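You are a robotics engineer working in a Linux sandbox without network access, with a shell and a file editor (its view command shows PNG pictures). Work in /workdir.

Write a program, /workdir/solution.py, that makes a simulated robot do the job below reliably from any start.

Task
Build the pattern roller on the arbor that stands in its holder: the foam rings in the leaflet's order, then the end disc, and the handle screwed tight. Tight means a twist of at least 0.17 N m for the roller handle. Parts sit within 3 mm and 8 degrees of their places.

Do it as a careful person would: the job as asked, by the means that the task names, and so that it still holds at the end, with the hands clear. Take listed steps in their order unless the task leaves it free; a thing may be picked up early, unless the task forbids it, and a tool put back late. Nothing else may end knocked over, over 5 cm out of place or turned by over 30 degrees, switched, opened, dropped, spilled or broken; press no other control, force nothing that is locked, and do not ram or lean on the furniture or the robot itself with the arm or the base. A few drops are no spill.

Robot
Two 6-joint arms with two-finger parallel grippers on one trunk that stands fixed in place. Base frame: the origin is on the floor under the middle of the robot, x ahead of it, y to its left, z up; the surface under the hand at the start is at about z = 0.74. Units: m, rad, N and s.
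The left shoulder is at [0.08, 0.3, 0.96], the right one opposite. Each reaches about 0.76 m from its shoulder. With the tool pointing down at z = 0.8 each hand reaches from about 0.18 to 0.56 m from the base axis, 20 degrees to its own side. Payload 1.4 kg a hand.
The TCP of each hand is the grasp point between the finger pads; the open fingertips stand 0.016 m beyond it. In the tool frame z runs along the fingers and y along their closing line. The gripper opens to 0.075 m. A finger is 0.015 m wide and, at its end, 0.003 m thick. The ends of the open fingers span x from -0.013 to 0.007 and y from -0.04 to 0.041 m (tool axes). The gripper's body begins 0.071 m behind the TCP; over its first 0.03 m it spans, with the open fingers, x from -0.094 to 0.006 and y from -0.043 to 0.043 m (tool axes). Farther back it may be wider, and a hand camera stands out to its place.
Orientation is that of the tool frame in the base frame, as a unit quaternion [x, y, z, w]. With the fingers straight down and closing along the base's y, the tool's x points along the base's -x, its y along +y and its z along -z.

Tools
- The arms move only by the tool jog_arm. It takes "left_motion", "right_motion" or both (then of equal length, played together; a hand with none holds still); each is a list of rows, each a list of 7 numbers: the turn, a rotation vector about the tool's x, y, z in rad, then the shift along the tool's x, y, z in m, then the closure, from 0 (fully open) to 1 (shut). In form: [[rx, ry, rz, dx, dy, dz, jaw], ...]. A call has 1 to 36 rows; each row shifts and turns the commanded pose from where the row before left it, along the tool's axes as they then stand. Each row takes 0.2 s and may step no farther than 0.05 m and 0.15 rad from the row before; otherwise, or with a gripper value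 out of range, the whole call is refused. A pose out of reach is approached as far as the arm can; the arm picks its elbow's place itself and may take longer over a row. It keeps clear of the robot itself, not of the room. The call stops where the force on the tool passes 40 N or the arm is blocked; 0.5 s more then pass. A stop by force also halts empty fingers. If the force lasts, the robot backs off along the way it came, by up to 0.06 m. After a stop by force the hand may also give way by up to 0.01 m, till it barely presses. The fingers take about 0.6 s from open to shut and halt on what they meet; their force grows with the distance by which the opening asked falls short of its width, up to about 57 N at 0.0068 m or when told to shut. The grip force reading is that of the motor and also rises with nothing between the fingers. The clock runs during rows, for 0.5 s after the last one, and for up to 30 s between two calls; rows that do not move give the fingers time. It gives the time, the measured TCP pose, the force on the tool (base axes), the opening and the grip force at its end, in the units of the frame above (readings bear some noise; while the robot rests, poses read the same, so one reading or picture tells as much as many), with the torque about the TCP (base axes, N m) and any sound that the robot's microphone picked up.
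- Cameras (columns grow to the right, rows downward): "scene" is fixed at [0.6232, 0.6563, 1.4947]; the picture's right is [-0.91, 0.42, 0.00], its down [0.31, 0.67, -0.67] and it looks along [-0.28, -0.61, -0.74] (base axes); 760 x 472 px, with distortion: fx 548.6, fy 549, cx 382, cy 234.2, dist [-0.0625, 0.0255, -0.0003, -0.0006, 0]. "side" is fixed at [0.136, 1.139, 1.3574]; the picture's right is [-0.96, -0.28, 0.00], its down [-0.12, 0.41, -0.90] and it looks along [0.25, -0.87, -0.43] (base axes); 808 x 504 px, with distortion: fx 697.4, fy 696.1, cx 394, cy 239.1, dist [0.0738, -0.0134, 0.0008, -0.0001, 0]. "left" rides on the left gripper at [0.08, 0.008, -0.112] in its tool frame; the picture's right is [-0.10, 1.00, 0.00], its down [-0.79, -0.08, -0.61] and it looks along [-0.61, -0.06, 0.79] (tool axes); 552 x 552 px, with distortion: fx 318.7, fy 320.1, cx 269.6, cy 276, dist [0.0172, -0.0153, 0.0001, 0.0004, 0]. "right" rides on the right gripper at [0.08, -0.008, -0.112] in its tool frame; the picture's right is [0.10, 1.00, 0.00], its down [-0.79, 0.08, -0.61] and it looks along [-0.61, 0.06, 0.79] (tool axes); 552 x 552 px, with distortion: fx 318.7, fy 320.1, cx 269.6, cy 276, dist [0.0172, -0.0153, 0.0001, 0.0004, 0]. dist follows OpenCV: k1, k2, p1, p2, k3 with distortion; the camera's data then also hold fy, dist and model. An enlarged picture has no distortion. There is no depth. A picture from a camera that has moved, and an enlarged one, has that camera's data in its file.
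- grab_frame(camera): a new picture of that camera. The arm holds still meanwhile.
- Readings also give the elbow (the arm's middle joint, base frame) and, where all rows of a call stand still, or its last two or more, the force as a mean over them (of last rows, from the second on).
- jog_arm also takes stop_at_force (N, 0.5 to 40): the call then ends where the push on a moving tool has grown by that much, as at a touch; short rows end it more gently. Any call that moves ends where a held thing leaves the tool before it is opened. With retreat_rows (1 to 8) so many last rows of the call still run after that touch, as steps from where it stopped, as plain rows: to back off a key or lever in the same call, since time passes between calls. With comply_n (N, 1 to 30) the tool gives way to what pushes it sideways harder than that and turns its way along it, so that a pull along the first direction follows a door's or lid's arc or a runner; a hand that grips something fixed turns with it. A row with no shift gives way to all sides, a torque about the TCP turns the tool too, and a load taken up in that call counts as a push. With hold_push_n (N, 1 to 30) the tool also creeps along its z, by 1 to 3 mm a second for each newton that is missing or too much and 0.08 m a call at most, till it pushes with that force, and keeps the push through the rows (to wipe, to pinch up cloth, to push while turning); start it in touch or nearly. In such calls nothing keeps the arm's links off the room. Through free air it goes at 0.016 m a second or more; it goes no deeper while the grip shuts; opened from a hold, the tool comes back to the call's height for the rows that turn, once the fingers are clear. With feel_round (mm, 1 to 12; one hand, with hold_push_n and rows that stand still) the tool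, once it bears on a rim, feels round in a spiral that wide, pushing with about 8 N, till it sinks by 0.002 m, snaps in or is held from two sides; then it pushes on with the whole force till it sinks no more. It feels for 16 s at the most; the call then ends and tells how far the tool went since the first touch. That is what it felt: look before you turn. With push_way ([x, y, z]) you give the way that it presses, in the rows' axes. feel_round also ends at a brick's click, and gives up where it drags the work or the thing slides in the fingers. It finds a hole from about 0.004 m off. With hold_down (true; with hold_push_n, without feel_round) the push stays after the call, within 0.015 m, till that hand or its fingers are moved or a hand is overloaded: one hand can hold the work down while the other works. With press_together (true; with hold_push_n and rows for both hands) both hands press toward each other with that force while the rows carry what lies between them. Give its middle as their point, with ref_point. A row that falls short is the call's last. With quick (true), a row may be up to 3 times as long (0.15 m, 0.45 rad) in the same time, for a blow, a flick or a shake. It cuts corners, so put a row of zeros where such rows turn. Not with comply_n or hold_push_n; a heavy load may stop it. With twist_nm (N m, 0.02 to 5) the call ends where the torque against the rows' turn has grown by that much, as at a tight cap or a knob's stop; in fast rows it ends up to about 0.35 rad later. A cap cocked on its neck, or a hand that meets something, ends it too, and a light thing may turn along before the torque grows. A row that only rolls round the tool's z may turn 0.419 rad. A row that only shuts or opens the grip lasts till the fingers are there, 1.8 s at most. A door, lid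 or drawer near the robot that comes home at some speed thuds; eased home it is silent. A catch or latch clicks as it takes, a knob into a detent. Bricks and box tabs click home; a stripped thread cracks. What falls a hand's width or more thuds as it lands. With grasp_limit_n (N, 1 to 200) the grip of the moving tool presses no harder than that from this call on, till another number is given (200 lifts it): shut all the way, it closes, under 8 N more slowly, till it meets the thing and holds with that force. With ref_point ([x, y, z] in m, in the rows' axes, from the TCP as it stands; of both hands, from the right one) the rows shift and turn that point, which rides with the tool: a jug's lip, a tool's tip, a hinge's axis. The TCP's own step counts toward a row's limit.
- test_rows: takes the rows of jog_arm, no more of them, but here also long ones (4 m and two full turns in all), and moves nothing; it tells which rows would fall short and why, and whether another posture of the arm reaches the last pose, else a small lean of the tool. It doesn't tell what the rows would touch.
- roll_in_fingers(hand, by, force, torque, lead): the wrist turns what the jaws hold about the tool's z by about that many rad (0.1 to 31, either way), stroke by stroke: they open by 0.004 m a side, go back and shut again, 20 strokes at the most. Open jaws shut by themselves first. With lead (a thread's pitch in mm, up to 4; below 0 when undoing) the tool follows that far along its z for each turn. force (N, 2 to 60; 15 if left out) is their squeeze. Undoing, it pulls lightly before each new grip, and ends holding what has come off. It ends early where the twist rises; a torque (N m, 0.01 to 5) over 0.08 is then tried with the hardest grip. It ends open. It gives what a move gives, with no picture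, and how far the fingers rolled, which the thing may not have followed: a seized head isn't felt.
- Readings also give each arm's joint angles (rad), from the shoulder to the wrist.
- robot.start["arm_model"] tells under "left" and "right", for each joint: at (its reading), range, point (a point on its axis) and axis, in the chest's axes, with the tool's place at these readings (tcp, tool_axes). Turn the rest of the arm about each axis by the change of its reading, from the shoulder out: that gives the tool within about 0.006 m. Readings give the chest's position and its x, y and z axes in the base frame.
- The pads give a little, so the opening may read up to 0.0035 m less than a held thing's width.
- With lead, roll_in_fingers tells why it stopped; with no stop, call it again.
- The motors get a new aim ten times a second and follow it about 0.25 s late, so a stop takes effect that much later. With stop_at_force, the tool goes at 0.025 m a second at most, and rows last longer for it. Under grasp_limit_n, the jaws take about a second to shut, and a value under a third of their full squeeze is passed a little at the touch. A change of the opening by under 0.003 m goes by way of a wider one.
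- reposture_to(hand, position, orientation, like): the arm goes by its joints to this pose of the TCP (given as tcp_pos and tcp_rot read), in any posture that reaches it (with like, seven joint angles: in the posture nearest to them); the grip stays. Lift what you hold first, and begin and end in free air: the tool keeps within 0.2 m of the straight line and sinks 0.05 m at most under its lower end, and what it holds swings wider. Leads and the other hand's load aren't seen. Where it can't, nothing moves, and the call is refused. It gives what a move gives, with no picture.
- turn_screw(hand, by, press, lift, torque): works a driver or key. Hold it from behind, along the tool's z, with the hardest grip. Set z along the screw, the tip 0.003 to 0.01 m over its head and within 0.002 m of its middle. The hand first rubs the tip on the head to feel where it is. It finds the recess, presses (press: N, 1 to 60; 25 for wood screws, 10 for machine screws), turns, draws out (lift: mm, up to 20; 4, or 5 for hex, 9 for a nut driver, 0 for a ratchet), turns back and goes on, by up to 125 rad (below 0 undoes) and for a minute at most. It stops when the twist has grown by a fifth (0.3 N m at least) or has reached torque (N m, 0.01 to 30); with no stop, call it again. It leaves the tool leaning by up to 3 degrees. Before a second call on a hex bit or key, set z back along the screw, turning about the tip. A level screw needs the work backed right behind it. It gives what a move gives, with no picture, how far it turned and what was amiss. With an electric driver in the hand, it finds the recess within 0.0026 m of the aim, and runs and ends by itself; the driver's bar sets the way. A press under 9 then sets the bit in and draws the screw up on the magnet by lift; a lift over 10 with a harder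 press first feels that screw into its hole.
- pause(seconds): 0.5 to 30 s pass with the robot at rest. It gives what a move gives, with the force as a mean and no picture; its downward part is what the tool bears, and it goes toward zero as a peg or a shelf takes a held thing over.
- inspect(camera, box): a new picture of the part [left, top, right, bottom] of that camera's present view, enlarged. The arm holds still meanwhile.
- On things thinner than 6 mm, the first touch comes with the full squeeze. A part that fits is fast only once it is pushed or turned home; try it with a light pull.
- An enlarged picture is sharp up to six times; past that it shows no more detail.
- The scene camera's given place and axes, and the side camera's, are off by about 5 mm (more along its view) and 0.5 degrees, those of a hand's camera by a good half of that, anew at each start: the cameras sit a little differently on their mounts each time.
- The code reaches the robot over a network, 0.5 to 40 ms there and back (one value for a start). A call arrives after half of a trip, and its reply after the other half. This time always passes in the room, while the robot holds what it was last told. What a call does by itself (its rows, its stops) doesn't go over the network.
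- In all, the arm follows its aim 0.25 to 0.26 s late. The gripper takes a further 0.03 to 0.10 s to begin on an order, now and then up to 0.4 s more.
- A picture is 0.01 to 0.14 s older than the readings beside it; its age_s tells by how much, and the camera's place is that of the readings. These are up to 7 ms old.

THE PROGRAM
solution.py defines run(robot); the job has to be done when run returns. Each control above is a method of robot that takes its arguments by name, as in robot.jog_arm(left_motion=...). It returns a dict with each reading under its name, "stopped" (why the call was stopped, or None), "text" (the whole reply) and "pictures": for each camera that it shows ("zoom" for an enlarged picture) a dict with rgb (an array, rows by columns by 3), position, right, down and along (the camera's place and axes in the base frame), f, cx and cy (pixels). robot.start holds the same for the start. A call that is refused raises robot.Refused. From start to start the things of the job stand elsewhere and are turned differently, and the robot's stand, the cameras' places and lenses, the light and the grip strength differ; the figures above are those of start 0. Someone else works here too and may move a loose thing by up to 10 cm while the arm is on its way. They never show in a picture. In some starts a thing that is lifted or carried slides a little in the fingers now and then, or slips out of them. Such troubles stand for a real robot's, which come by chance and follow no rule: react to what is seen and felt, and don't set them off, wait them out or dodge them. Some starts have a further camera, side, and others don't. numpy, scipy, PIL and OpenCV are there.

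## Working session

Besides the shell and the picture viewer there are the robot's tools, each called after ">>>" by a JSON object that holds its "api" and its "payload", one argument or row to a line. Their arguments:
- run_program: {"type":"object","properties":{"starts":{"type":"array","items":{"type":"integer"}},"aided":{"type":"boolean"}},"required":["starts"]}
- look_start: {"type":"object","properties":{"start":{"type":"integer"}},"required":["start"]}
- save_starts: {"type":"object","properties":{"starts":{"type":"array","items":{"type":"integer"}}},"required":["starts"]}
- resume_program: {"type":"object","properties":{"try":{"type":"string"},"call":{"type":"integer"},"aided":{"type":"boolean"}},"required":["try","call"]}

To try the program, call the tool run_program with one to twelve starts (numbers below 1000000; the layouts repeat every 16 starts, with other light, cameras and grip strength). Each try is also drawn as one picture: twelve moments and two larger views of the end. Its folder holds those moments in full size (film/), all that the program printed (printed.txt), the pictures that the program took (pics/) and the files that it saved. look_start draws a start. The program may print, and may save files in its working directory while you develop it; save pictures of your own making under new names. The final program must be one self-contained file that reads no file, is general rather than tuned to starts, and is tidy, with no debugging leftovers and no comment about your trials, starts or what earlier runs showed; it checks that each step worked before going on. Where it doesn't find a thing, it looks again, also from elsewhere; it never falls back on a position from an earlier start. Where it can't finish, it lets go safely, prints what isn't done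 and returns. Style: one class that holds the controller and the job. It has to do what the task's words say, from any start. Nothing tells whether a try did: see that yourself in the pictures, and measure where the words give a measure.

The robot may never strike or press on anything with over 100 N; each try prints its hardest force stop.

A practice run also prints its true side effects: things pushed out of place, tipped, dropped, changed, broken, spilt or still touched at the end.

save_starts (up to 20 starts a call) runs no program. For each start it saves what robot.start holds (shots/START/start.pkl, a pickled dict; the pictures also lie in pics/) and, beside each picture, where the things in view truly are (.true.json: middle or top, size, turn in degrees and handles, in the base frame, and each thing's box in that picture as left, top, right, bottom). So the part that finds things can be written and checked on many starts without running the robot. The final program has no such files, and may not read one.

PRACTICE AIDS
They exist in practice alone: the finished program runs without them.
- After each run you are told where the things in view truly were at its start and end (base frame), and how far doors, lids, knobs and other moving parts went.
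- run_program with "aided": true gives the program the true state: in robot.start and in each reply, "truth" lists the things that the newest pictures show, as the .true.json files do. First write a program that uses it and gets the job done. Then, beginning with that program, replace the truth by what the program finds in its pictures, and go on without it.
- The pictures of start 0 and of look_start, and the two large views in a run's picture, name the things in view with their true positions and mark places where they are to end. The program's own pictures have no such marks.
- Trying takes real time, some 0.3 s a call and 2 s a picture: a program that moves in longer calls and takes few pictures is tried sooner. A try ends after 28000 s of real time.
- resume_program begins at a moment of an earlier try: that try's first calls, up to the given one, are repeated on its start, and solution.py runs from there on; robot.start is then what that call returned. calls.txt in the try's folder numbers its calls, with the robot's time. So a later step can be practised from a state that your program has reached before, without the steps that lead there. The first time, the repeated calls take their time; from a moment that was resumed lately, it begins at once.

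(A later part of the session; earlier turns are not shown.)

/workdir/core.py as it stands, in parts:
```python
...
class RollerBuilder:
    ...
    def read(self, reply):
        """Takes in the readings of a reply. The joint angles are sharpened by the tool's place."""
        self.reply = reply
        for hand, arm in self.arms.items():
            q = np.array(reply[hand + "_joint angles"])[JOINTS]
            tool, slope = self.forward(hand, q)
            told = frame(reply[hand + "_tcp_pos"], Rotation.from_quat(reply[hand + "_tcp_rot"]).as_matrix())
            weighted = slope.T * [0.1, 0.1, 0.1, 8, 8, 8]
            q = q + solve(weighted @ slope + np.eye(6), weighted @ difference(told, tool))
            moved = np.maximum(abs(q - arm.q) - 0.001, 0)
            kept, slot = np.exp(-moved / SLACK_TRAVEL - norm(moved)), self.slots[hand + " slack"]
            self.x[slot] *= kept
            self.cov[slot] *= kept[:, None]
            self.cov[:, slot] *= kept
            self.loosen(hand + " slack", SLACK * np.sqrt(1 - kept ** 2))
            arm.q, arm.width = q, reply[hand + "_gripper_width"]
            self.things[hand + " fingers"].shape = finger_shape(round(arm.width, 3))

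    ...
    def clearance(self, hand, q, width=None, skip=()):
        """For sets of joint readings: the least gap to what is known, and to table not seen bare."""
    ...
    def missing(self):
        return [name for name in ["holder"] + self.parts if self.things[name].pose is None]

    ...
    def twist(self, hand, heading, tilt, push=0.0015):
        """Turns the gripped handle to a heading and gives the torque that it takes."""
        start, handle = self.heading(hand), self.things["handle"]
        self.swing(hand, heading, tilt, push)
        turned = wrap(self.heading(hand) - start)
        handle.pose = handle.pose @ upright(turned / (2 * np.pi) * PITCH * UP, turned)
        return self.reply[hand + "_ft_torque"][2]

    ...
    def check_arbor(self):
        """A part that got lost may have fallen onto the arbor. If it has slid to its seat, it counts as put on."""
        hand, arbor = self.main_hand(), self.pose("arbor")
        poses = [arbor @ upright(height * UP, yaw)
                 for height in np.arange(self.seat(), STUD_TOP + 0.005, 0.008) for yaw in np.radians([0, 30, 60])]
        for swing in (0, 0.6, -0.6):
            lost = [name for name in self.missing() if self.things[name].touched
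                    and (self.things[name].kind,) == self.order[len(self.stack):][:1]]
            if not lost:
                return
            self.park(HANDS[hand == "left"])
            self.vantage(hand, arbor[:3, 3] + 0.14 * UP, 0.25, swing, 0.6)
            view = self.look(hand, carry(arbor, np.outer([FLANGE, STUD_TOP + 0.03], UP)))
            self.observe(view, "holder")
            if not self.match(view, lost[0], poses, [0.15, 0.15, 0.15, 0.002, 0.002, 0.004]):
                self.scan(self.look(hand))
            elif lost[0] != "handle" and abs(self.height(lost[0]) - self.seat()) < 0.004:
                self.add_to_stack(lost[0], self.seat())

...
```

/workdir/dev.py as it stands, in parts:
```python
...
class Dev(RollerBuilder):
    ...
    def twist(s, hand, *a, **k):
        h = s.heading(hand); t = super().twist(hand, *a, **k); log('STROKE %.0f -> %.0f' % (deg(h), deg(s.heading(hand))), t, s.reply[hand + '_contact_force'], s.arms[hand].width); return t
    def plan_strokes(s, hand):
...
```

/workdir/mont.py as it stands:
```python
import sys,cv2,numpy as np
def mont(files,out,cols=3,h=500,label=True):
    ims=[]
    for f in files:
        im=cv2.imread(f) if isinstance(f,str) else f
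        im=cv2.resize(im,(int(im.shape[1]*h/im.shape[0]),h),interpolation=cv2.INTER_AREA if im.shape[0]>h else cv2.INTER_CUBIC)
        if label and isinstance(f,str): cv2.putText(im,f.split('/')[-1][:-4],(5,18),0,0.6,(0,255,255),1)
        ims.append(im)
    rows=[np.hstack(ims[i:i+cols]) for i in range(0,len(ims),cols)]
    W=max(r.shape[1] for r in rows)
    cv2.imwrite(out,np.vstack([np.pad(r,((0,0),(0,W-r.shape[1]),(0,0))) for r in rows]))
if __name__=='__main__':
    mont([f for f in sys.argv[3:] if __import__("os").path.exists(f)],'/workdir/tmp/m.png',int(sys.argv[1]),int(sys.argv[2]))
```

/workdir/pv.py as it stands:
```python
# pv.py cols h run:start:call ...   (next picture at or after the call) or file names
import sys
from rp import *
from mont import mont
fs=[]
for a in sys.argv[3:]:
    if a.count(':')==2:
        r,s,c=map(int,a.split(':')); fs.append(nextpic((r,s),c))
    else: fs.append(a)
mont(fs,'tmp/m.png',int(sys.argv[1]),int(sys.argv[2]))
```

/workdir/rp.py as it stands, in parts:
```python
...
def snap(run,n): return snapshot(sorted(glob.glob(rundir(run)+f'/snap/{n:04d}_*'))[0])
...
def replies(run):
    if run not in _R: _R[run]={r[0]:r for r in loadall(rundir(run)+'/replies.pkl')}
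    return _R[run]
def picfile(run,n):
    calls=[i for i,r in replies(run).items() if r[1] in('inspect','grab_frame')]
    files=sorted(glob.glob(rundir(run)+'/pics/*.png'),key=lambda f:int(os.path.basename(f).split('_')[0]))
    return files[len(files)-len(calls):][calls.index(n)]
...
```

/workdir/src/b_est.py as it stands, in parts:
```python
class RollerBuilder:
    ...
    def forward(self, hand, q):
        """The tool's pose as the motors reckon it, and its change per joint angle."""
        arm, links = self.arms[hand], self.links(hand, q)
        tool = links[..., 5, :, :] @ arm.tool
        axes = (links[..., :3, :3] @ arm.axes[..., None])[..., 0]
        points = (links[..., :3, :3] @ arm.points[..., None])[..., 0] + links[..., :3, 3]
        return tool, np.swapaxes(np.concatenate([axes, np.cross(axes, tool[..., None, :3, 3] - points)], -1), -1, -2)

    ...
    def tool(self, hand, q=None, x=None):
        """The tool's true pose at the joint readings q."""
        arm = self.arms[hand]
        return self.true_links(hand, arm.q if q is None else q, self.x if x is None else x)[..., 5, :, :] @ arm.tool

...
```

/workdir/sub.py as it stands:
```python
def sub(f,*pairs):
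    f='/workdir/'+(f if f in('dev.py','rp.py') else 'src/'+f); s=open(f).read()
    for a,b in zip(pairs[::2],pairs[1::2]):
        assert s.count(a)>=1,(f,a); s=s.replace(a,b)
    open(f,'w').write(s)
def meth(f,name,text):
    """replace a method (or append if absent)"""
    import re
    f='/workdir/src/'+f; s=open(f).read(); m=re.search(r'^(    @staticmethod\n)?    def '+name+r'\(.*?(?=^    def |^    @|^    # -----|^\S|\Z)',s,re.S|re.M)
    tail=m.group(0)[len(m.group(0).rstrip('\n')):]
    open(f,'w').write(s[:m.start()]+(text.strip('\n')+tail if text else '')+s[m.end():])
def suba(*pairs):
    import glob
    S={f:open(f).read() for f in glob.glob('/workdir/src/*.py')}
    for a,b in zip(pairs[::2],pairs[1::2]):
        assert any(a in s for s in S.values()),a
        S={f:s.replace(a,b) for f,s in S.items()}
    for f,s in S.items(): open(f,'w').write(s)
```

>>> {"api": "run_program", "payload": {
  "starts": [48,49,50,51,52,53,54,56,59,61],
  "aided": true
}}

```text
start 48: the program ran to its end; ended at 3610 s after 489 calls; force stops 0; side effects: none; picture: runs/021_start48/film.png
truly, at the start (base frame, m): dotted ring middle [0.431, 0.355, 0.748], turned 107.0 degrees; ribbed ring middle [0.311, -0.186, 0.748], turned -170.0 degrees; diamond pattern ring middle [0.407, 0.217, 0.748], turned -142.0 degrees; striped ring middle [0.604, -0.129, 0.748], turned 175.0 degrees; diamond pattern ring middle [0.356, 0.06, 0.748], turned -165.0 degrees; ribbed ring middle [0.332, 0.307, 0.748], turned 166.0 degrees; dotted ring middle [0.522, -0.01, 0.748], turned 173.0 degrees; end disc middle [0.371, -0.04, 0.745], turned -26.0 degrees; roller handle middle [0.484, 0.155, 0.77], turned 119.0 degrees; ball castor middle [0.4, -0.31, 0.759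], turned 90.0 degrees; ball castor middle [0.4, -0.254, 0.759], turned 90.0 degrees; ball castor middle [0.4, -0.366, 0.759], turned 90.0 degrees; ball castor middle [0.46, -0.282, 0.759], turned 90.0 degrees; ball castor middle [0.46, -0.338, 0.759], turned 90.0 degrees; baren sole middle [0.45, -0.5, 0.784], turned -90.0 degrees; roller arbor middle [0.46, 0.1, 0.847], turned -90.0 degrees
truly, at the end (base frame, m): dotted ring middle [0.461, 0.1, 0.819], turned 90.0 degrees; ribbed ring middle [0.46, 0.1, 0.851], turned -90.0 degrees; diamond pattern ring middle [0.461, 0.1, 0.867], turned -180.0 degrees; striped ring middle [0.604, -0.129, 0.748], turned 175.0 degrees; diamond pattern ring middle [0.46, 0.1, 0.883], turned -180.0 degrees; ribbed ring middle [0.46, 0.1, 0.835], turned 180.0 degrees; dotted ring middle [0.419, 0.064, 0.753], turned 169.0 degrees; end disc middle [0.371, -0.04, 0.745], turned -26.0 degrees; roller handle middle [0.484, 0.155, 0.77], turned 119.0 degrees; ball castor middle [0.4, -0.366, 0.759], turned 90.0 degrees; baren sole middle [0.45, -0.5, 0.784], turned -90.0 degrees; ball castor middle [0.4, -0.31, 0.759], turned 90.0 degrees; ball castor middle [0.46, -0.338, 0.759], turned 90.0 degrees; ball castor middle [0.4, -0.254, 0.759], turned 90.0 degrees; ball castor middle [0.46, -0.282, 0.759], turned 90.0 degrees
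Trouble: test drop
Trouble: test drop
Trouble: the ribbed ring 2 was not found
Trouble: the ribbed ring 2 was not found
Trouble: the ribbed ring 2 was not found
Trouble: the diamond ring 1 is not seen on its seat
Trouble: the diamond ring 2 is not seen on its seat
Trouble: the diamond ring 1 is out of reach
Trouble: no diamond part could be taken
Trouble: no diamond part could be taken
Not done: putting on the diamond ring 1, putting on the diamond ring 2, putting on the dotted ring 2, putting on the ribbed ring 2, putting on the striped ring 1, putting on the disc, putting on the handle, tightening the handle

start 49: the program ran to its end; ended at 1830 s after 472 calls; force stops 0; side effects: none; picture: runs/021_start49/film.png
truly, at the start (base frame, m): dotted ring middle [0.374, 0.075, 0.748], turned 83.0 degrees; ribbed ring middle [0.393, -0.055, 0.748], turned -120.0 degrees; diamond pattern ring middle [0.564, 0.139, 0.748], turned -59.0 degrees; striped ring middle [0.29, 0.297, 0.748], turned -145.0 degrees; diamond pattern ring middle [0.379, 0.271, 0.748], turned -161.0 degrees; ribbed ring middle [0.482, 0.288, 0.748], turned -5.0 degrees; dotted ring middle [0.358, 0.184, 0.748], turned 13.0 degrees; end disc middle [0.479, 0.406, 0.745], turned -172.0 degrees; roller handle middle [0.532, 0.223, 0.77], turned -50.0 degrees; ball castor middle [0.4, -0.316, 0.759], turned 90.0 degrees; ball castor middle [0.4, -0.26, 0.759], turned 90.0 degrees; ball castor middle [0.46, -0.288, 0.759], turned 90.0 degrees; ball castor middle [0.46, -0.232, 0.759], turned 90.0 degrees; ball castor middle [0.4, -0.204, 0.759], turned 90.0 degrees; baren sole middle [0.45, -0.45, 0.784], turned -90.0 degrees; roller arbor middle [0.46, 0.15, 0.847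], turned -90.0 degrees
truly, at the end (base frame, m): dotted ring middle [0.461, 0.15, 0.819], turned 90.0 degrees; ribbed ring middle [0.461, 0.15, 0.835], turned -90.0 degrees; diamond pattern ring middle [0.461, 0.15, 0.851], turned -90.0 degrees; striped ring middle [0.461, 0.15, 0.867], turned -90.0 degrees; diamond pattern ring middle [0.46, 0.15, 0.883], turned 90.0 degrees; ribbed ring middle [0.482, 0.288, 0.748], turned -5.0 degrees; dotted ring middle [0.358, 0.184, 0.748], turned 13.0 degrees; end disc middle [0.479, 0.406, 0.745], turned -172.0 degrees; roller handle middle [0.532, 0.223, 0.77], turned -50.0 degrees; bed rest middle [0.455, 0.49, 0.763], turned 0.0 degrees; red clamp block middle [0.455, 0.549, 0.751], turned -90.0 degrees; white spacer block middle [0.455, 0.607, 0.762], turned -90.0 degrees; black saddle block middle [0.455, 0.665, 0.752], turned -90.0 degrees; hand wheel middle [0.553, 0.523, 0.774], turned -180.0 degrees; thumb nut middle [0.55, 0.603, 0.747], turned 90.0 degrees; thumb nut middle [0.55, 0.665, 0.747], turned 90.0 degrees
Trouble: test drop
Trouble: test drop
Trouble: the diamond ring 2 was not found
Trouble: the diamond ring 2 was not found
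Trouble: the diamond ring 2 was not found
Trouble: the diamond ring 2 was not found
Not done: putting on the diamond ring 2, putting on the dotted ring 1, putting on the ribbed ring 1, putting on the disc, putting on the handle, tightening the handle

start 50: the program ran to its end; ended at 2599 s after 335 calls; force stops 0; side effects: none; picture: runs/021_start50/film.png
truly, at the start (base frame, m): dotted ring middle [0.6, -0.126, 0.748], turned -56.0 degrees; ribbed ring middle [0.496, -0.26, 0.748], turned 24.0 degrees; diamond pattern ring middle [0.373, 0.114, 0.748], turned -179.0 degrees; striped ring middle [0.46, -0.095, 0.748], turned -25.0 degrees; diamond pattern ring middle [0.589, -0.039, 0.748], turned -144.0 degrees; ribbed ring middle [0.393, 0.012, 0.748], turned -173.0 degrees; dotted ring middle [0.266, -0.091, 0.748], turned -81.0 degrees; end disc middle [0.342, -0.08, 0.745], turned -16.0 degrees; roller handle middle [0.495, -0.189, 0.77], turned -33.0 degrees; roller arbor middle [0.46, 0.0, 0.847], turned -90.0 degrees; ball castor middle [0.4, -0.354, 0.759], turned 90.0 degrees; ball castor middle [0.4, -0.41, 0.759], turned 90.0 degrees; ball castor middle [0.46, -0.382, 0.759], turned 90.0 degrees; ball castor middle [0.4, -0.466, 0.759], turned 90.0 degrees; ball castor middle [0.46, -0.438, 0.759], turned 90.0 degrees; bed rest middle [0.455, 0.34, 0.763], turned 0.0 degrees
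truly, at the end (base frame, m): dotted ring middle [0.46, 0.0, 0.819], turned -90.0 degrees; ribbed ring middle [0.46, 0.0, 0.835], turned 0.0 degrees; diamond pattern ring middle [0.373, 0.114, 0.748], turned -179.0 degrees; striped ring middle [0.46, -0.095, 0.748], turned -25.0 degrees; diamond pattern ring middle [0.589, -0.039, 0.748], turned -144.0 degrees; ribbed ring middle [0.46, 0.0, 0.851], turned 179.0 degrees; dotted ring middle [0.266, -0.091, 0.748], turned -81.0 degrees; end disc middle [0.342, -0.08, 0.745], turned -16.0 degrees; roller handle middle [0.495, -0.189, 0.77], turned -33.0 degrees; ball castor middle [0.4, -0.466, 0.759], turned 90.0 degrees; ball castor middle [0.4, -0.41, 0.759], turned 90.0 degrees; ball castor middle [0.4, -0.354, 0.759], turned 90.0 degrees; ball castor middle [0.46, -0.438, 0.759], turned 90.0 degrees; white spacer block middle [0.466, 0.461, 0.762], turned -89.0 degrees; ball castor middle [0.46, -0.382, 0.759], turned 90.0 degrees; red clamp block middle [0.455, 0.399, 0.751], turned -90.0 degrees
Trouble: test drop
Trouble: the ribbed ring 2 is not seen on its seat
Trouble: the ribbed ring 2 is not seen in the left hand
Trouble: the ribbed ring 1 is not seen in the left hand
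Trouble: something is in the left hand's way
Not done: putting on the diamond ring 1, putting on the diamond ring 2, putting on the dotted ring 2, putting on the ribbed ring 1, putting on the ribbed ring 2, putting on the striped ring 1, putting on the disc, putting on the handle, tightening the handle

start 51: the program ran to its end; ended at 1619 s after 238 calls; force stops 0; side effects: none; picture: runs/021_start51/film.png
truly, at the start (base frame, m): dotted ring middle [0.363, 0.109, 0.748], turned 106.0 degrees; ribbed ring middle [0.639, -0.015, 0.748], turned -41.0 degrees; diamond pattern ring middle [0.31, 0.396, 0.748], turned -7.0 degrees; striped ring middle [0.692, 0.084, 0.748], turned -58.0 degrees; diamond pattern ring middle [0.434, 0.08, 0.748], turned -6.0 degrees; ribbed ring middle [0.568, 0.223, 0.748], turned 162.0 degrees; dotted ring middle [0.485, 0.409, 0.748], turned 156.0 degrees; end disc middle [0.684, 0.268, 0.745], turned 103.0 degrees; roller handle middle [0.527, 0.016, 0.77], turned 137.0 degrees; ball castor middle [0.45, -0.316, 0.759], turned 90.0 degrees; ball castor middle [0.45, -0.26, 0.759], turned 90.0 degrees; ball castor middle [0.51, -0.288, 0.759], turned 90.0 degrees; ball castor middle [0.45, -0.204, 0.759], turned 90.0 degrees; ball castor middle [0.51, -0.232, 0.759], turned 90.0 degrees; baren sole middle [0.5, -0.45, 0.784], turned -90.0 degrees; roller arbor middle [0.51, 0.15, 0.847], turned -90.0 degrees
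truly, at the end (base frame, m): dotted ring middle [0.51, 0.15, 0.819], turned 90.0 degrees; ribbed ring middle [0.639, -0.015, 0.748], turned -41.0 degrees; diamond pattern ring middle [0.31, 0.396, 0.748], turned -7.0 degrees; striped ring middle [0.692, 0.084, 0.748], turned -58.0 degrees; diamond pattern ring middle [0.434, 0.08, 0.748], turned -6.0 degrees; ribbed ring middle [0.512, 0.147, 0.926], turned 72.0 degrees; dotted ring middle [0.485, 0.409, 0.748], turned 156.0 degrees; end disc middle [0.684, 0.268, 0.745], turned 103.0 degrees; roller handle middle [0.527, 0.016, 0.77], turned 137.0 degrees; baren sole middle [0.5, -0.45, 0.784], turned -90.0 degrees; bed rest middle [0.505, 0.49, 0.763], turned 0.0 degrees; ball castor middle [0.45, -0.316, 0.759], turned 90.0 degrees; red clamp block middle [0.505, 0.549, 0.751], turned -90.0 degrees; white spacer block middle [0.505, 0.607, 0.762], turned -90.0 degrees; ball castor middle [0.45, -0.26, 0.759], turned 90.0 degrees; ball castor middle [0.51, -0.288, 0.759], turned 90.0 degrees
Trouble: test drop
Trouble: the ribbed ring 1 was not found
Trouble: the ribbed ring 1 was not found
Trouble: the ribbed ring 1 was not found
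Trouble: the ribbed ring 1 was not found
Not done: putting on the diamond ring 1, putting on the diamond ring 2, putting on the dotted ring 2, putting on the ribbed ring 1, putting on the ribbed ring 2, putting on the striped ring 1, putting on the disc, putting on the handle, tightening the handle

start 52: the program ran to its end; ended at 1089 s after 451 calls; force stops 0; side effects: none; picture: runs/021_start52/film.png
truly, at the start (base frame, m): dotted ring middle [0.549, 0.361, 0.748], turned -112.0 degrees; ribbed ring middle [0.276, -0.171, 0.748], turned 163.0 degrees; diamond pattern ring middle [0.196, 0.212, 0.748], turned -44.0 degrees; striped ring middle [0.381, 0.048, 0.748], turned -137.0 degrees; diamond pattern ring middle [0.58, -0.177, 0.748], turned 94.0 degrees; ribbed ring middle [0.315, 0.324, 0.748], turned -39.0 degrees; dotted ring middle [0.292, 0.169, 0.748], turned -155.0 degrees; end disc middle [0.529, 0.236, 0.745], turned -48.0 degrees; roller handle middle [0.449, 0.045, 0.77], turned 20.0 degrees; ball castor middle [0.4, -0.31, 0.759], turned 90.0 degrees; ball castor middle [0.4, -0.254, 0.759], turned 90.0 degrees; ball castor middle [0.46, -0.282, 0.759], turned 90.0 degrees; ball castor middle [0.4, -0.366, 0.759], turned 90.0 degrees; ball castor middle [0.46, -0.338, 0.759], turned 90.0 degrees; baren sole middle [0.45, -0.5, 0.784], turned -90.0 degrees; roller arbor middle [0.46, 0.1, 0.847], turned -90.0 degrees
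truly, at the end (base frame, m): dotted ring middle [0.461, 0.101, 0.819], turned -180.0 degrees; ribbed ring middle [0.46, 0.1, 0.835], turned -180.0 degrees; diamond pattern ring middle [0.46, 0.1, 0.883], turned -2.0 degrees; striped ring middle [0.46, 0.1, 0.867], turned 179.0 degrees; diamond pattern ring middle [0.46, 0.1, 0.851], turned -180.0 degrees; ribbed ring middle [0.46, 0.1, 0.899], turned -3.0 degrees; dotted ring middle [0.46, 0.1, 0.915], turned -95.0 degrees; end disc middle [0.46, 0.101, 0.928], turned -103.0 degrees; roller handle middle [0.46, 0.1, 0.963], turned -42.0 degrees; ball castor middle [0.4, -0.366, 0.759], turned 90.0 degrees; baren sole middle [0.45, -0.5, 0.784], turned -90.0 degrees; bed rest middle [0.455, 0.44, 0.763], turned 0.0 degrees; red clamp block middle [0.455, 0.499, 0.751], turned -90.0 degrees; white spacer block middle [0.455, 0.557, 0.762], turned -90.0 degrees; ball castor middle [0.4, -0.31, 0.759], turned 90.0 degrees; ball castor middle [0.46, -0.338, 0.759], turned 90.0 degrees
Trouble: test drop
Trouble: the diamond ring 1 is not seen in the left hand
Trouble: test drop
Trouble: test drop
Trouble: test drop
The roller is built and its handle is tight.

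start 53: the program ran to its end; ended at 955 s after 422 calls; force stops 0; side effects: none; picture: runs/021_start53/film.png
truly, at the start (base frame, m): dotted ring middle [0.369, -0.09, 0.748], turned 106.0 degrees; ribbed ring middle [0.533, 0.042, 0.748], turned -180.0 degrees; diamond pattern ring middle [0.471, 0.159, 0.748], turned -65.0 degrees; striped ring middle [0.574, -0.204, 0.748], turned 26.0 degrees; diamond pattern ring middle [0.241, -0.043, 0.748], turned -166.0 degrees; ribbed ring middle [0.392, 0.207, 0.748], turned 155.0 degrees; dotted ring middle [0.512, 0.268, 0.748], turned 152.0 degrees; end disc middle [0.485, -0.046, 0.745], turned 14.0 degrees; roller handle middle [0.552, -0.023, 0.77], turned -88.0 degrees; roller arbor middle [0.46, 0.05, 0.847], turned -90.0 degrees; ball castor middle [0.4, -0.304, 0.759], turned 90.0 degrees; bed rest middle [0.455, 0.39, 0.763], turned 0.0 degrees; ball castor middle [0.4, -0.36, 0.759], turned 90.0 degrees; ball castor middle [0.46, -0.332, 0.759], turned 90.0 degrees; red clamp block middle [0.455, 0.449, 0.751], turned -90.0 degrees; hand wheel middle [0.553, 0.423, 0.774], turned -180.0 degrees
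truly, at the end (base frame, m): dotted ring middle [0.461, 0.051, 0.819], turned 90.0 degrees; ribbed ring middle [0.46, 0.05, 0.899], turned 179.0 degrees; diamond pattern ring middle [0.46, 0.05, 0.851], turned 0.0 degrees; striped ring middle [0.461, 0.05, 0.867], turned 91.0 degrees; diamond pattern ring middle [0.46, 0.051, 0.883], turned 90.0 degrees; ribbed ring middle [0.461, 0.051, 0.835], turned 180.0 degrees; dotted ring middle [0.46, 0.051, 0.915], turned 90.0 degrees; end disc middle [0.461, 0.05, 0.928], turned -1.0 degrees; roller handle middle [0.597, -0.051, 0.752], turned -123.0 degrees; white spacer block middle [0.455, 0.507, 0.762], turned -90.0 degrees; red clamp block middle [0.455, 0.449, 0.751], turned -90.0 degrees; bed rest middle [0.455, 0.39, 0.763], turned 0.0 degrees; black saddle block middle [0.455, 0.565, 0.752], turned -90.0 degrees; hand wheel middle [0.553, 0.423, 0.774], turned -180.0 degrees; thumb nut middle [0.55, 0.503, 0.747], turned 90.0 degrees; thumb nut middle [0.55, 0.565, 0.747], turned 90.0 degrees
Trouble: test drop
Trouble: test drop
Trouble: test drop
Trouble: test drop
Trouble: no handle part could be taken
Trouble: the handle is out of reach
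Trouble: no handle part could be taken
Trouble: no handle part could be taken
Not done: putting on the handle, tightening the handle

start 54: the program ran to its end; ended at 1717 s after 413 calls; force stops 0; side effects: none; picture: runs/021_start54/film.png
truly, at the start (base frame, m): dotted ring middle [0.257, -0.229, 0.748], turned -62.0 degrees; ribbed ring middle [0.584, -0.266, 0.748], turned 152.0 degrees; diamond pattern ring middle [0.564, 0.02, 0.748], turned 30.0 degrees; striped ring middle [0.602, -0.062, 0.748], turned -137.0 degrees; diamond pattern ring middle [0.263, -0.316, 0.748], turned 137.0 degrees; ribbed ring middle [0.245, 0.07, 0.748], turned 153.0 degrees; dotted ring middle [0.425, -0.175, 0.748], turned 150.0 degrees; end disc middle [0.363, -0.283, 0.745], turned 115.0 degrees; roller handle middle [0.355, -0.039, 0.77], turned -103.0 degrees; bed rest middle [0.455, 0.29, 0.763], turned 0.0 degrees; red clamp block middle [0.455, 0.349, 0.751], turned -90.0 degrees; white spacer block middle [0.455, 0.407, 0.762], turned -90.0 degrees; ball castor middle [0.4, -0.404, 0.759], turned 90.0 degrees; roller arbor middle [0.46, -0.05, 0.847], turned -90.0 degrees; ball castor middle [0.4, -0.46, 0.759], turned 90.0 degrees; black saddle block middle [0.455, 0.465, 0.752], turned -90.0 degrees
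truly, at the end (base frame, m): dotted ring middle [0.46, -0.05, 0.915], turned 0.0 degrees; ribbed ring middle [0.46, -0.05, 0.835], turned -180.0 degrees; diamond pattern ring middle [0.46, -0.05, 0.851], turned 0.0 degrees; striped ring middle [0.46, -0.05, 0.867], turned -180.0 degrees; diamond pattern ring middle [0.46, -0.05, 0.883], turned -90.0 degrees; ribbed ring middle [0.46, -0.05, 0.899], turned 0.0 degrees; dotted ring middle [0.461, -0.05, 0.819], turned 180.0 degrees; end disc middle [0.363, -0.283, 0.745], turned 115.0 degrees; roller handle middle [0.355, -0.039, 0.77], turned -103.0 degrees; ball castor middle [0.4, -0.46, 0.759], turned 90.0 degrees; ball castor middle [0.4, -0.516, 0.759], turned 90.0 degrees; ball castor middle [0.4, -0.404, 0.759], turned 90.0 degrees; ball castor middle [0.46, -0.488, 0.759], turned 90.0 degrees; ball castor middle [0.46, -0.432, 0.759], turned 90.0 degrees; red clamp block middle [0.455, 0.349, 0.751], turned -90.0 degrees; baren sole middle [0.45, -0.65, 0.784], turned -90.0 degrees
Trouble: test drop
Trouble: test drop
Trouble: the dotted ring 2 was not found
Trouble: the dotted ring 2 was not found
Trouble: the dotted ring 2 was not found
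Trouble: the dotted ring 2 was not found
Not done: putting on the dotted ring 2, putting on the disc, putting on the handle, tightening the handle

start 56: the program ran to its end; ended at 1155 s after 493 calls; force stops 0; side effects: none; picture: runs/021_start56/film.png
truly, at the start (base frame, m): dotted ring middle [0.486, 0.309, 0.748], turned 8.0 degrees; ribbed ring middle [0.496, 0.179, 0.748], turned -111.0 degrees; diamond pattern ring middle [0.376, 0.029, 0.748], turned -76.0 degrees; striped ring middle [0.621, -0.085, 0.748], turned 74.0 degrees; diamond pattern ring middle [0.342, 0.152, 0.748], turned -34.0 degrees; ribbed ring middle [0.396, 0.285, 0.748], turned 36.0 degrees; dotted ring middle [0.495, -0.106, 0.748], turned -21.0 degrees; end disc middle [0.36, -0.161, 0.745], turned 15.0 degrees; roller handle middle [0.631, 0.002, 0.77], turned -118.0 degrees; ball castor middle [0.45, -0.416, 0.759], turned 90.0 degrees; ball castor middle [0.45, -0.36, 0.759], turned 90.0 degrees; ball castor middle [0.45, -0.304, 0.759], turned 90.0 degrees; roller arbor middle [0.51, 0.05, 0.847], turned -90.0 degrees; ball castor middle [0.51, -0.388, 0.759], turned 90.0 degrees; baren sole middle [0.5, -0.55, 0.784], turned -90.0 degrees; ball castor middle [0.51, -0.332, 0.759], turned 90.0 degrees
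truly, at the end (base frame, m): dotted ring middle [0.51, 0.05, 0.915], turned -95.0 degrees; ribbed ring middle [0.51, 0.05, 0.899], turned -93.0 degrees; diamond pattern ring middle [0.51, 0.05, 0.851], turned -91.0 degrees; striped ring middle [0.51, 0.05, 0.867], turned 88.0 degrees; diamond pattern ring middle [0.509, 0.05, 0.883], turned -3.0 degrees; ribbed ring middle [0.51, 0.05, 0.835], turned -1.0 degrees; dotted ring middle [0.51, 0.05, 0.819], turned 0.0 degrees; end disc middle [0.51, 0.049, 0.928], turned 160.0 degrees; roller handle middle [0.51, 0.05, 0.963], turned -153.0 degrees; white spacer block middle [0.505, 0.507, 0.762], turned -90.0 degrees; red clamp block middle [0.505, 0.449, 0.751], turned -90.0 degrees; bed rest middle [0.505, 0.39, 0.763], turned 0.0 degrees; black saddle block middle [0.505, 0.565, 0.752], turned -90.0 degrees; ball castor middle [0.45, -0.416, 0.759], turned 90.0 degrees; baren sole middle [0.5, -0.55, 0.784], turned -90.0 degrees; ball castor middle [0.45, -0.36, 0.759], turned 90.0 degrees
Trouble: test drop
Trouble: test drop
Trouble: test drop
Trouble: test drop
The roller is built and its handle is tight.

start 59: the program ran to its end; ended at 2815 s after 575 calls; force stops 0; side effects: none; picture: runs/021_start59/film.png
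truly, at the start (base frame, m): dotted ring middle [0.482, 0.044, 0.748], turned -137.0 degrees; ribbed ring middle [0.39, 0.169, 0.748], turned -156.0 degrees; diamond pattern ring middle [0.498, 0.295, 0.748], turned -129.0 degrees; striped ring middle [0.598, -0.051, 0.748], turned 125.0 degrees; diamond pattern ring middle [0.586, 0.293, 0.748], turned 121.0 degrees; ribbed ring middle [0.54, 0.415, 0.748], turned 167.0 degrees; dotted ring middle [0.385, 0.403, 0.748], turned 105.0 degrees; end disc middle [0.385, 0.015, 0.745], turned -64.0 degrees; roller handle middle [0.569, 0.071, 0.77], turned -18.0 degrees; ball castor middle [0.45, -0.316, 0.759], turned 90.0 degrees; ball castor middle [0.45, -0.26, 0.759], turned 90.0 degrees; ball castor middle [0.51, -0.288, 0.759], turned 90.0 degrees; ball castor middle [0.45, -0.204, 0.759], turned 90.0 degrees; ball castor middle [0.51, -0.232, 0.759], turned 90.0 degrees; baren sole middle [0.5, -0.45, 0.784], turned -90.0 degrees; roller arbor middle [0.51, 0.15, 0.847], turned -90.0 degrees
truly, at the end (base frame, m): dotted ring middle [0.482, 0.044, 0.748], turned -137.0 degrees; ribbed ring middle [0.51, 0.15, 0.835], turned -179.0 degrees; diamond pattern ring middle [0.51, 0.15, 0.883], turned -179.0 degrees; striped ring middle [0.51, 0.15, 0.867], turned 91.0 degrees; diamond pattern ring middle [0.51, 0.15, 0.851], turned 91.0 degrees; ribbed ring middle [0.54, 0.415, 0.748], turned 167.0 degrees; dotted ring middle [0.51, 0.15, 0.819], turned 91.0 degrees; end disc middle [0.385, 0.015, 0.745], turned -64.0 degrees; roller handle middle [0.569, 0.071, 0.77], turned -18.0 degrees; baren sole middle [0.5, -0.45, 0.784], turned -90.0 degrees; ball castor middle [0.45, -0.316, 0.759], turned 90.0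 degrees; ball castor middle [0.45, -0.26, 0.759], turned 90.0 degrees; ball castor middle [0.51, -0.288, 0.759], turned 90.0 degrees; ball castor middle [0.45, -0.204, 0.759], turned 90.0 degrees; ball castor middle [0.51, -0.232, 0.759], turned 90.0 degrees
Trouble: test drop
Trouble: the diamond ring 2 is out of reach
Trouble: the diamond ring 2 was not found
Trouble: the diamond ring 2 was not found
Trouble: the diamond ring 2 was not found
Not done: putting on the diamond ring 2, putting on the dotted ring 2, putting on the ribbed ring 2, putting on the disc, putting on the handle, tightening the handle

start 61: the program ran to its end; ended at 1208 s after 525 calls; force stops 1, the hardest at 40 N; side effects: none; picture: runs/021_start61/film.png
truly, at the start (base frame, m): dotted ring middle [0.376, -0.05, 0.748], turned 67.0 degrees; ribbed ring middle [0.547, -0.147, 0.748], turned 12.0 degrees; diamond pattern ring middle [0.689, -0.073, 0.748], turned -32.0 degrees; striped ring middle [0.656, 0.035, 0.748], turned 142.0 degrees; diamond pattern ring middle [0.423, -0.278, 0.748], turned -116.0 degrees; ribbed ring middle [0.552, 0.242, 0.748], turned -23.0 degrees; dotted ring middle [0.384, 0.17, 0.748], turned 80.0 degrees; end disc middle [0.704, 0.143, 0.745], turned 145.0 degrees; roller handle middle [0.534, 0.137, 0.77], turned -113.0 degrees; white spacer block middle [0.555, 0.457, 0.762], turned -90.0 degrees; roller arbor middle [0.56, 0.0, 0.847], turned -90.0 degrees; black saddle block middle [0.555, 0.515, 0.752], turned -90.0 degrees; red clamp block middle [0.555, 0.399, 0.751], turned -90.0 degrees; bed rest middle [0.555, 0.34, 0.763], turned 0.0 degrees; ball castor middle [0.5, -0.354, 0.759], turned 90.0 degrees
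truly, at the end (base frame, m): dotted ring middle [0.56, 0.0, 0.915], turned -6.0 degrees; ribbed ring middle [0.56, 0.0, 0.835], turned 89.0 degrees; diamond pattern ring middle [0.56, 0.0, 0.883], turned -4.0 degrees; striped ring middle [0.56, 0.0, 0.867], turned 177.0 degrees; diamond pattern ring middle [0.56, 0.0, 0.851], turned -92.0 degrees; ribbed ring middle [0.56, 0.0, 0.899], turned -95.0 degrees; dotted ring middle [0.56, 0.0, 0.819], turned -1.0 degrees; end disc middle [0.56, 0.0, 0.928], turned 138.0 degrees; roller handle middle [0.56, 0.0, 0.963], turned -131.0 degrees; white spacer block middle [0.555, 0.457, 0.762], turned -90.0 degrees; black saddle block middle [0.555, 0.515, 0.752], turned -90.0 degrees; red clamp block middle [0.555, 0.399, 0.751], turned -90.0 degrees; bed rest middle [0.555, 0.34, 0.763], turned 0.0 degrees
Trouble: the left arm fell short: stopped in row 4 (left hand): the force on the tool passed its limit at 40 N (the readings are from after the stop); the commanded pose is now the measured one
Trouble: test drop
Trouble: test drop
Trouble: test drop
Trouble: test drop
The roller is built and its handle is tight.
```

```bash
cd /workdir && python3 - <<'E'
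from sub import *
suba('''            lost = [name for name in self.missing() if self.things[name].touched
                    and (self.things[name].kind,) == self.order[len(self.stack):][:1]]''','''            lost = [name for name in self.missing()
                    if self.things[name].touched and self.things[name].kind in self.order[len(self.stack):][:1]]''')
E
for s in 48 49 50 51 52 53 54 56 59 61; do echo -n "$s: "; grep -E 'LEAFLET' runs/021_start$s/log.txt | awk '{printf "%s:%s ",$4,$5}'; echo; done
for s in 48 50 59; do echo == $s; awk '/DROPPED/{f=1} f' runs/021_start$s/log.txt | grep -E 'search .* True' | head -8; done
./ol 21 61 | head -14; ./ol 21 53 300
```

```text
48: scene:True side:False left:True 
49: scene:True side:True left:True 
50: scene:True side:True left:True 
51: scene:True side:False left:True 
52: scene:True side:True left:True 
53: scene:True side:False left:True 
54: scene:True side:False left:True 
56: scene:True side:True left:True 
59: scene:True side:False left:True 
61: scene:True side:True left:True 
== 48
[37]    search scene dotted ring 2 True [427.6  64.3 744.1]
[223]    search scene ribbed ring 1 True [ 318.2 -184.9  740.0]
[284]    search scene diamond ring 1 True [538.1 -13.1 762.7]
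[316]    search scene diamond ring 1 True [559.2  -8.4 762.5]
[317]    search scene diamond ring 2 True [511.6  -3.4 762.4]
[327]    search scene diamond ring 2 True [521.3 -23.1 762.5]
[333]    search scene diamond ring 2 True [519.3 -19.5 762.4]
[342]    search scene diamond ring 2 True [525.0 -32.1 762.6]
== 50
[112]    search left ribbed ring 1 True [573.5 381.3 765.5]
[157]    search side ribbed ring 2 True [557.6 281.3 761.7]
[179]    search side ribbed ring 2 True [560.2 299.0 762.1]
[201]    search left ribbed ring 1 True [ 683.3 -121.4  764.3]
[215]    search left ribbed ring 1 True [568.5 380.9 768.4]
[217]    search left ribbed ring 2 True [ 659.5 -105.9  762.5]
[221]    search right ribbed ring 1 True [547.2 446.8 747.1]
[239]    search left ribbed ring 1 True [ 609.3 -144.0  761.6]
== 59
[166]    search left diamond ring 2 True [677.5 248.8 745.0]
[188]    search left diamond ring 2 True [746.9 -19.3 762.5]
[198]    search side diamond ring 2 True [437.5 413.6 762.5]
[209]    search side diamond ring 2 True [447.9 384.0 762.2]
[284]    search left diamond ring 2 True [678.9 256.6 745.0]
[294]    search scene diamond ring 2 True [571.7 -11.2 762.5]
[306]    search side diamond ring 2 True [449.4 377.2 762.2]
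[334]    search left diamond ring 2 True [679.1 253.9 745.0]
[0] DROPS [(4, 'lift'), (6, 'carry'), (7, 'carry'), (8, 'over')]
[0] >> hunt ['holder']
[16] >> LEAFLET scene True doridistdirido (array([764.5, -6.4, 739.9]), np.float64(-92.99497107605092))
[17] >> LEAFLET side True doridistdirido (array([783.0, -29.2, 739.9]), np.float64(-94.49497107605092))
[19] >> LEAFLET left True doridistdirido (array([783.4, -27.4, 739.9]), np.float64(-92.99497107605092))
[19] >> hunt ['diamond ring 1', 'diamond ring 2', 'dotted ring 1', 'dotted ring 2', 'ribbed ring 1', 'ribbed ring 2', 'striped rin
[19] >> fetch dotted
[19] >> pick cost=0.85 dotted ring 1 right [1.92, 0.72, 0.0] direct=True
[47] >> fetch ribbed
[47] >> pick cost=0.96 ribbed ring 1 right [-0.74, 0.72, 0.0] direct=True
[74] >> fetch diamond
[74] >> pick cost=0.73 diamond ring 2 right [0.06, 0.72, 0.0] direct=True
[102] >> fetch striped
[102] >> pick cost=3.98 striped ring 1 left [-0.94, 0.87, 0.0] direct=True
[310] SLID handle [-0.0 -0.7 0.0] [1.7 0.1 3.4]
[310] >> start_thread left
[312] TEXT None ['heard: thud']
[314] >> DROPPED handle carry
[314] NOW [([0.597, -0.051, 0.752], -123.0, 90)]
[314] >> free_hands
[317] >> check_arbor
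[317] >> fetch handle
[317] >> hunt ['handle']
[320] >> find_bore
[323] >> find_bore
[326] >> find_bore
[329] >> find_bore
[332] >> find_bore
[335] >> find_bore
[338] >> find_bore
[341] >> find_bore
[344] !! fetch no handle part could be taken
[344] >> free_hands
[346] >> check_arbor
[346] >> fetch handle
[346] >> find_bore
[349] >> find_bore
[352] >> find_bore
[355] >> find_bore
[358] >> find_bore
[361] >> find_bore
[364] >> free_hands
[366] >> check_arbor
[366] >> fetch handle
[366] >> hunt ['handle']
[369] >> find_bore
[372] >> find_bore
[375] >> find_bore
[378] >> find_bore
[381] >> find_bore
[384] >> find_bore
[387] >> find_bore
[390] >> find_bore
[393] !! fetch no handle part could be taken
[393] >> free_hands
[395] >> check_arbor
[395] >> fetch handle
[395] >> find_bore
[398] >> find_bore
[401] >> find_bore
[404] >> find_bore
[407] >> find_bore
[410] >> find_bore
[413] >> find_bore
[416] >> find_bore
[419] !! fetch no handle part could be taken
[419] >> free_hands
```

```bash
cd /workdir && ./lg 21 61 102 118 'moved|obs.*True' | head -40; ./lg 21 53 317 329 'moved|ring' | head -50
```

```text
[102] >> fetch striped
[102] >> pick cost=3.98 name=striped ring 1 hand=left grasp=[-0.94, 0.87, 0.0] direct=True
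[102] >> park right
[104] travel right 2 err [ 6.0 -1.0 -3.4 -1.4 -1.1 7.0] [ 2.2 -0.9 1.4] mv 
[105] travel left 1 err [ 0.5 -6.0 10.4 -3.1 5.7 0.8] [-0.5 0.7 0.0] mv 
[107] travel left 3 err [-0.9 2.2 -9.6 9.4 -0.5 0.1] [0.3 0.4 1.0] mv 
[109] TEXT stopped in row 4 (left hand): the force on the tool passed its limit at 40 N (the readings are from after the stop); the commanded pose is 
[109] >> anchor left
[110] !! pick the left arm fell short: stopped in row 4 (left hand): the force on the tool passed its limit at 40 N (the readings are from after the s
[110] !! fetch the left arm fell short: stopped in row 4 (left hand): the force on the tool passed its limit at 40 N (the readings are from after the 
[110] >> free_hands
[112] travel left 3 err [-0.3 7.2 -1.1 -6.0 0.4 0.2] [ 0.3 0.2 -3.4] mv 
[113] >> check_arbor
[113] >> fetch striped
[113] >> pick cost=4.22 name=striped ring 1 hand=left grasp=[-0.94, 0.87, 0.0] direct=True
[113] >> park right
[114] travel left 1 err [-1.1 -8.1 8.3 -8.1 -1.4 -0.7] [1.1 0.2 3.1] mv [ 2.0 -25.1 -23.6 39.8 1.2 0.5]
[116] travel left 3 err [-1.1 3.8 1.5 -3.7 -0.0 -0.1] [-0.1 0.8 -2.5] mv 
[118] travel left 2 err [-0.4 -2.9 4.2 -4.0 -0.1 0.7] [0.4 0.1 0.8] mv [ 0.3 36.9 -2.6 -36.5 0.2 -0.9]
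[317] >> check_arbor
[317] >> fetch handle
[317] >> hunt ['handle']
[317] >> park left
[318] travel left 2 err [-1.4 -8.1 -9.3 3.9 -3.1 2.0] [0.8 0.4 4.5] mv 
[318] >> park right
[319] obs scene holder: True m0.58 c0.84 o0.8 s0.68
[319] search scene handle False 
[320] obs scene holder: True m0.59 c0.93 o0.2 s0.68
[320] search scene handle True [621.3 -61.5 752.2]
[320] >> find_bore
[320] >> park right
[320] >> vantage left 0.22 0.016100710579443955 0.75
[321] travel left 1 err [-0.9 -0.9 13.4 -8.8 0.6 0.3] [-0.8 1.1 -3.3] mv 
[322] obs left left fingers: True m0.85 c1.00 o0.5 s1.00
[322] obs left handle: False m0.37 c1.00 o4.7 s1.00
[323] obs left handle: False m0.75 c0.17 o163.6 s1.00
[323] >> find_bore
[323] >> park right
[323] >> vantage left 0.22 0.016105488384402733 0.75
[324] travel left 1 err [-0.1 -2.2 -5.3 -0.2 1.0 0.3] [ 1.5 -0.5 3.1] mv [ 0.9 0.8 -13.2 8.5 -0.6 -0.2]
[325] obs left left fingers: True m0.84 c1.00 o0.2 s1.00
[325] obs left handle: False m0.39 c0.96 o7.5 s1.00
[326] obs left handle: False m0.76 c0.21 o163.7 s1.00
[326] >> find_bore
[326] >> park right
[326] >> vantage left 0.22 0.016110611268598696 0.75
[327] travel left 1 err [-1.0 -1.4 22.7 -0.7 -2.2 0.2] [-4.5 2.5 -6.9] mv [ 0.1 2.0 5.7 -0.1 -1.1 -0.2]
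[328] obs left left fingers: True m0.86 c1.00 o0.4 s1.00
[328] obs left handle: True m0.42 c1.00 o14.9 s1.00
[329] obs left handle: False m0.74 c0.20 o225.7 s1.00
[329] >> find_bore
[329] >> park right
[329] >> vantage left 0.22 0.01188085896332236 0.75
```

```bash
cd /workdir && python3 pv.py 4 380 21:53:322 21:53:323 21:53:325 21:53:326
```

```text
(no output)
```

View /workdir/tmp/m.png

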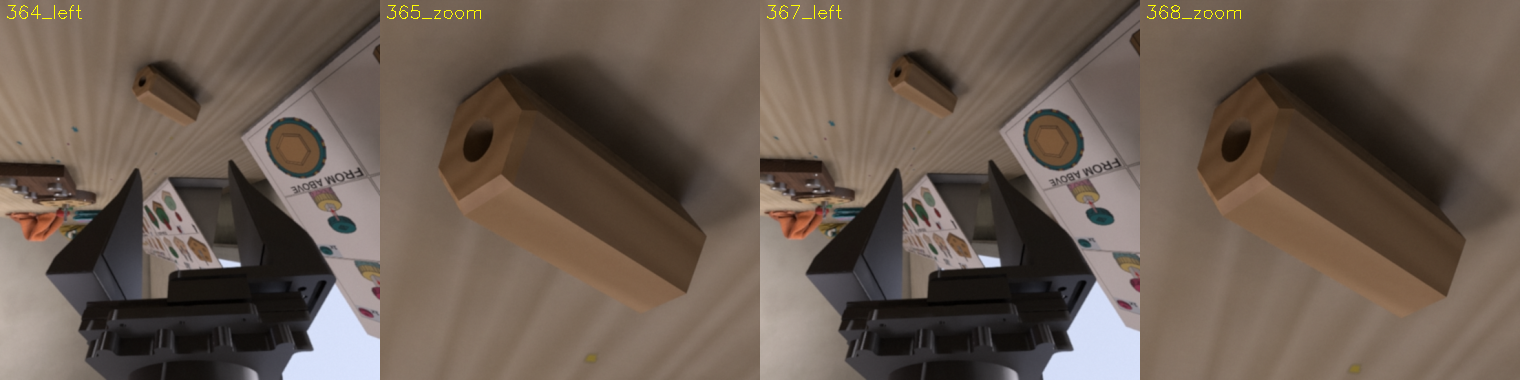

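```bash
cd /workdir && cat > t_fs.py <<'E'
from rp import *
run=(21,61); R=replies(run); b=snap(run,102); last=102
for n in (105,107,109,110,112,114,116,118,119,120,121):
    _,name,k,r=R[n]
    if name in('inspect','grab_frame'): continue
    b.read(r); h='left'
    J=b.forward(h,b.arms[h].q)[1]
    print(n,r[h+'_contact_force'],r[h+'_ft_torque'],r[h+'_joint angles'],b.tool(h)[:3,3]*1e3,'clear',np.array(b.clearance(h,b.arms[h].q[None],None,('striped ring 1','table'))).ravel()*1e3,'sv %.3f'%np.linalg.svd(J*np.array([.2,.2,.2,1,1,1])[:,None])[1][-1])
print(np.round(np.array(R[109][2]['left_motion'])*1e3,1))
E
python3 t_fs.py
```

```text
105 [-8.7, 2.4, -1.0] [-0.01, -0.05, 0.02] [0.302, 1.26, 0.0, 0.665, 0.504, 1.066, -0.443] [653.9  45.1 817.0] clear [ 14.8 103.2] sv 0.027
107 [-5.6, 1.1, 0.3] [0.02, 0.0, -0.02] [0.302, 1.361, 0.0, 0.625, 0.443, 1.058, -0.442] [657.6  42.5 776.6] clear [11.8 97.6] sv 0.025
109 [-0.8, -0.5, -0.5] [-0.04, -0.08, 0.02] [0.302, 1.395, 0.0, 0.637, 0.407, 1.058, -0.443] [655.3  43.4 754.8] clear [ 8.3 98.8] sv 0.026
110 [0.2, 0.5, -0.3] [-0.01, 0.01, 0.0] [0.3, 1.395, 0.0, 0.639, 0.405, 1.058, -0.443] [655.7  43.9 754.8] clear [ 8.8 98.7] sv 0.026
112 [-1.9, 0.2, -1.4] [0.0, -0.03, 0.0] [0.3, 1.323, 0.0, 0.623, 0.492, 1.058, -0.443] [655.6  44.4 795.0] clear [ 15.0 105.6] sv 0.025
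114 [-0.5, -0.6, 0.4] [-0.02, -0.01, -0.01] [0.3, 1.29, 0.0, 0.606, 0.524, 1.058, -0.443] [657.8  42.9 818.4] clear [15.6 99.2] sv 0.024
116 [-3.2, 1.6, -1.0] [0.0, -0.07, -0.02] [0.3, 1.361, 0.0, 0.637, 0.431, 1.058, -0.443] [657.4  43.8 773.2] clear [11.1 98.4] sv 0.026
118 [0.2, 0.3, -0.3] [-0.01, -0.01, -0.02] [0.3, 1.395, 0.0, 0.639, 0.391, 1.058, -0.443] [658.3  43.6 756.2] clear [ 8.7 98.4] sv 0.027
119 [4.4, -1.0, -0.2] [0.0, 0.02, -0.01] [0.3, 1.388, 0.0, 0.651, 0.384, 1.058, -0.443] [657.8  43.6 756.5] clear [  8.9 105.0] sv 0.027
120 [-5.8, 2.0, -1.2] [0.01, -0.01, 0.02] [0.3, 1.29, 0.0, 0.627, 0.517, 1.058, -0.443] [655.1  44.3 811.6] clear [ 20.9 109.2] sv 0.025
[[ 15.1  30.2 -20.0  34.7  -3.8  20.7  93.3]
 [ -0.3  -0.6   0.4   4.8   0.3   4.1  93.3]
 [-15.2   6.7   0.3   4.4   2.7   2.4  93.3]
 [ -0.0  -0.0   0.0   0.0   0.0   0.0  93.3]
 [ -0.0  -0.0   0.0   0.0   0.0   0.0  93.3]
 [ -0.9 -38.1  19.3 -29.0   1.8 -14.8  93.3]]
```

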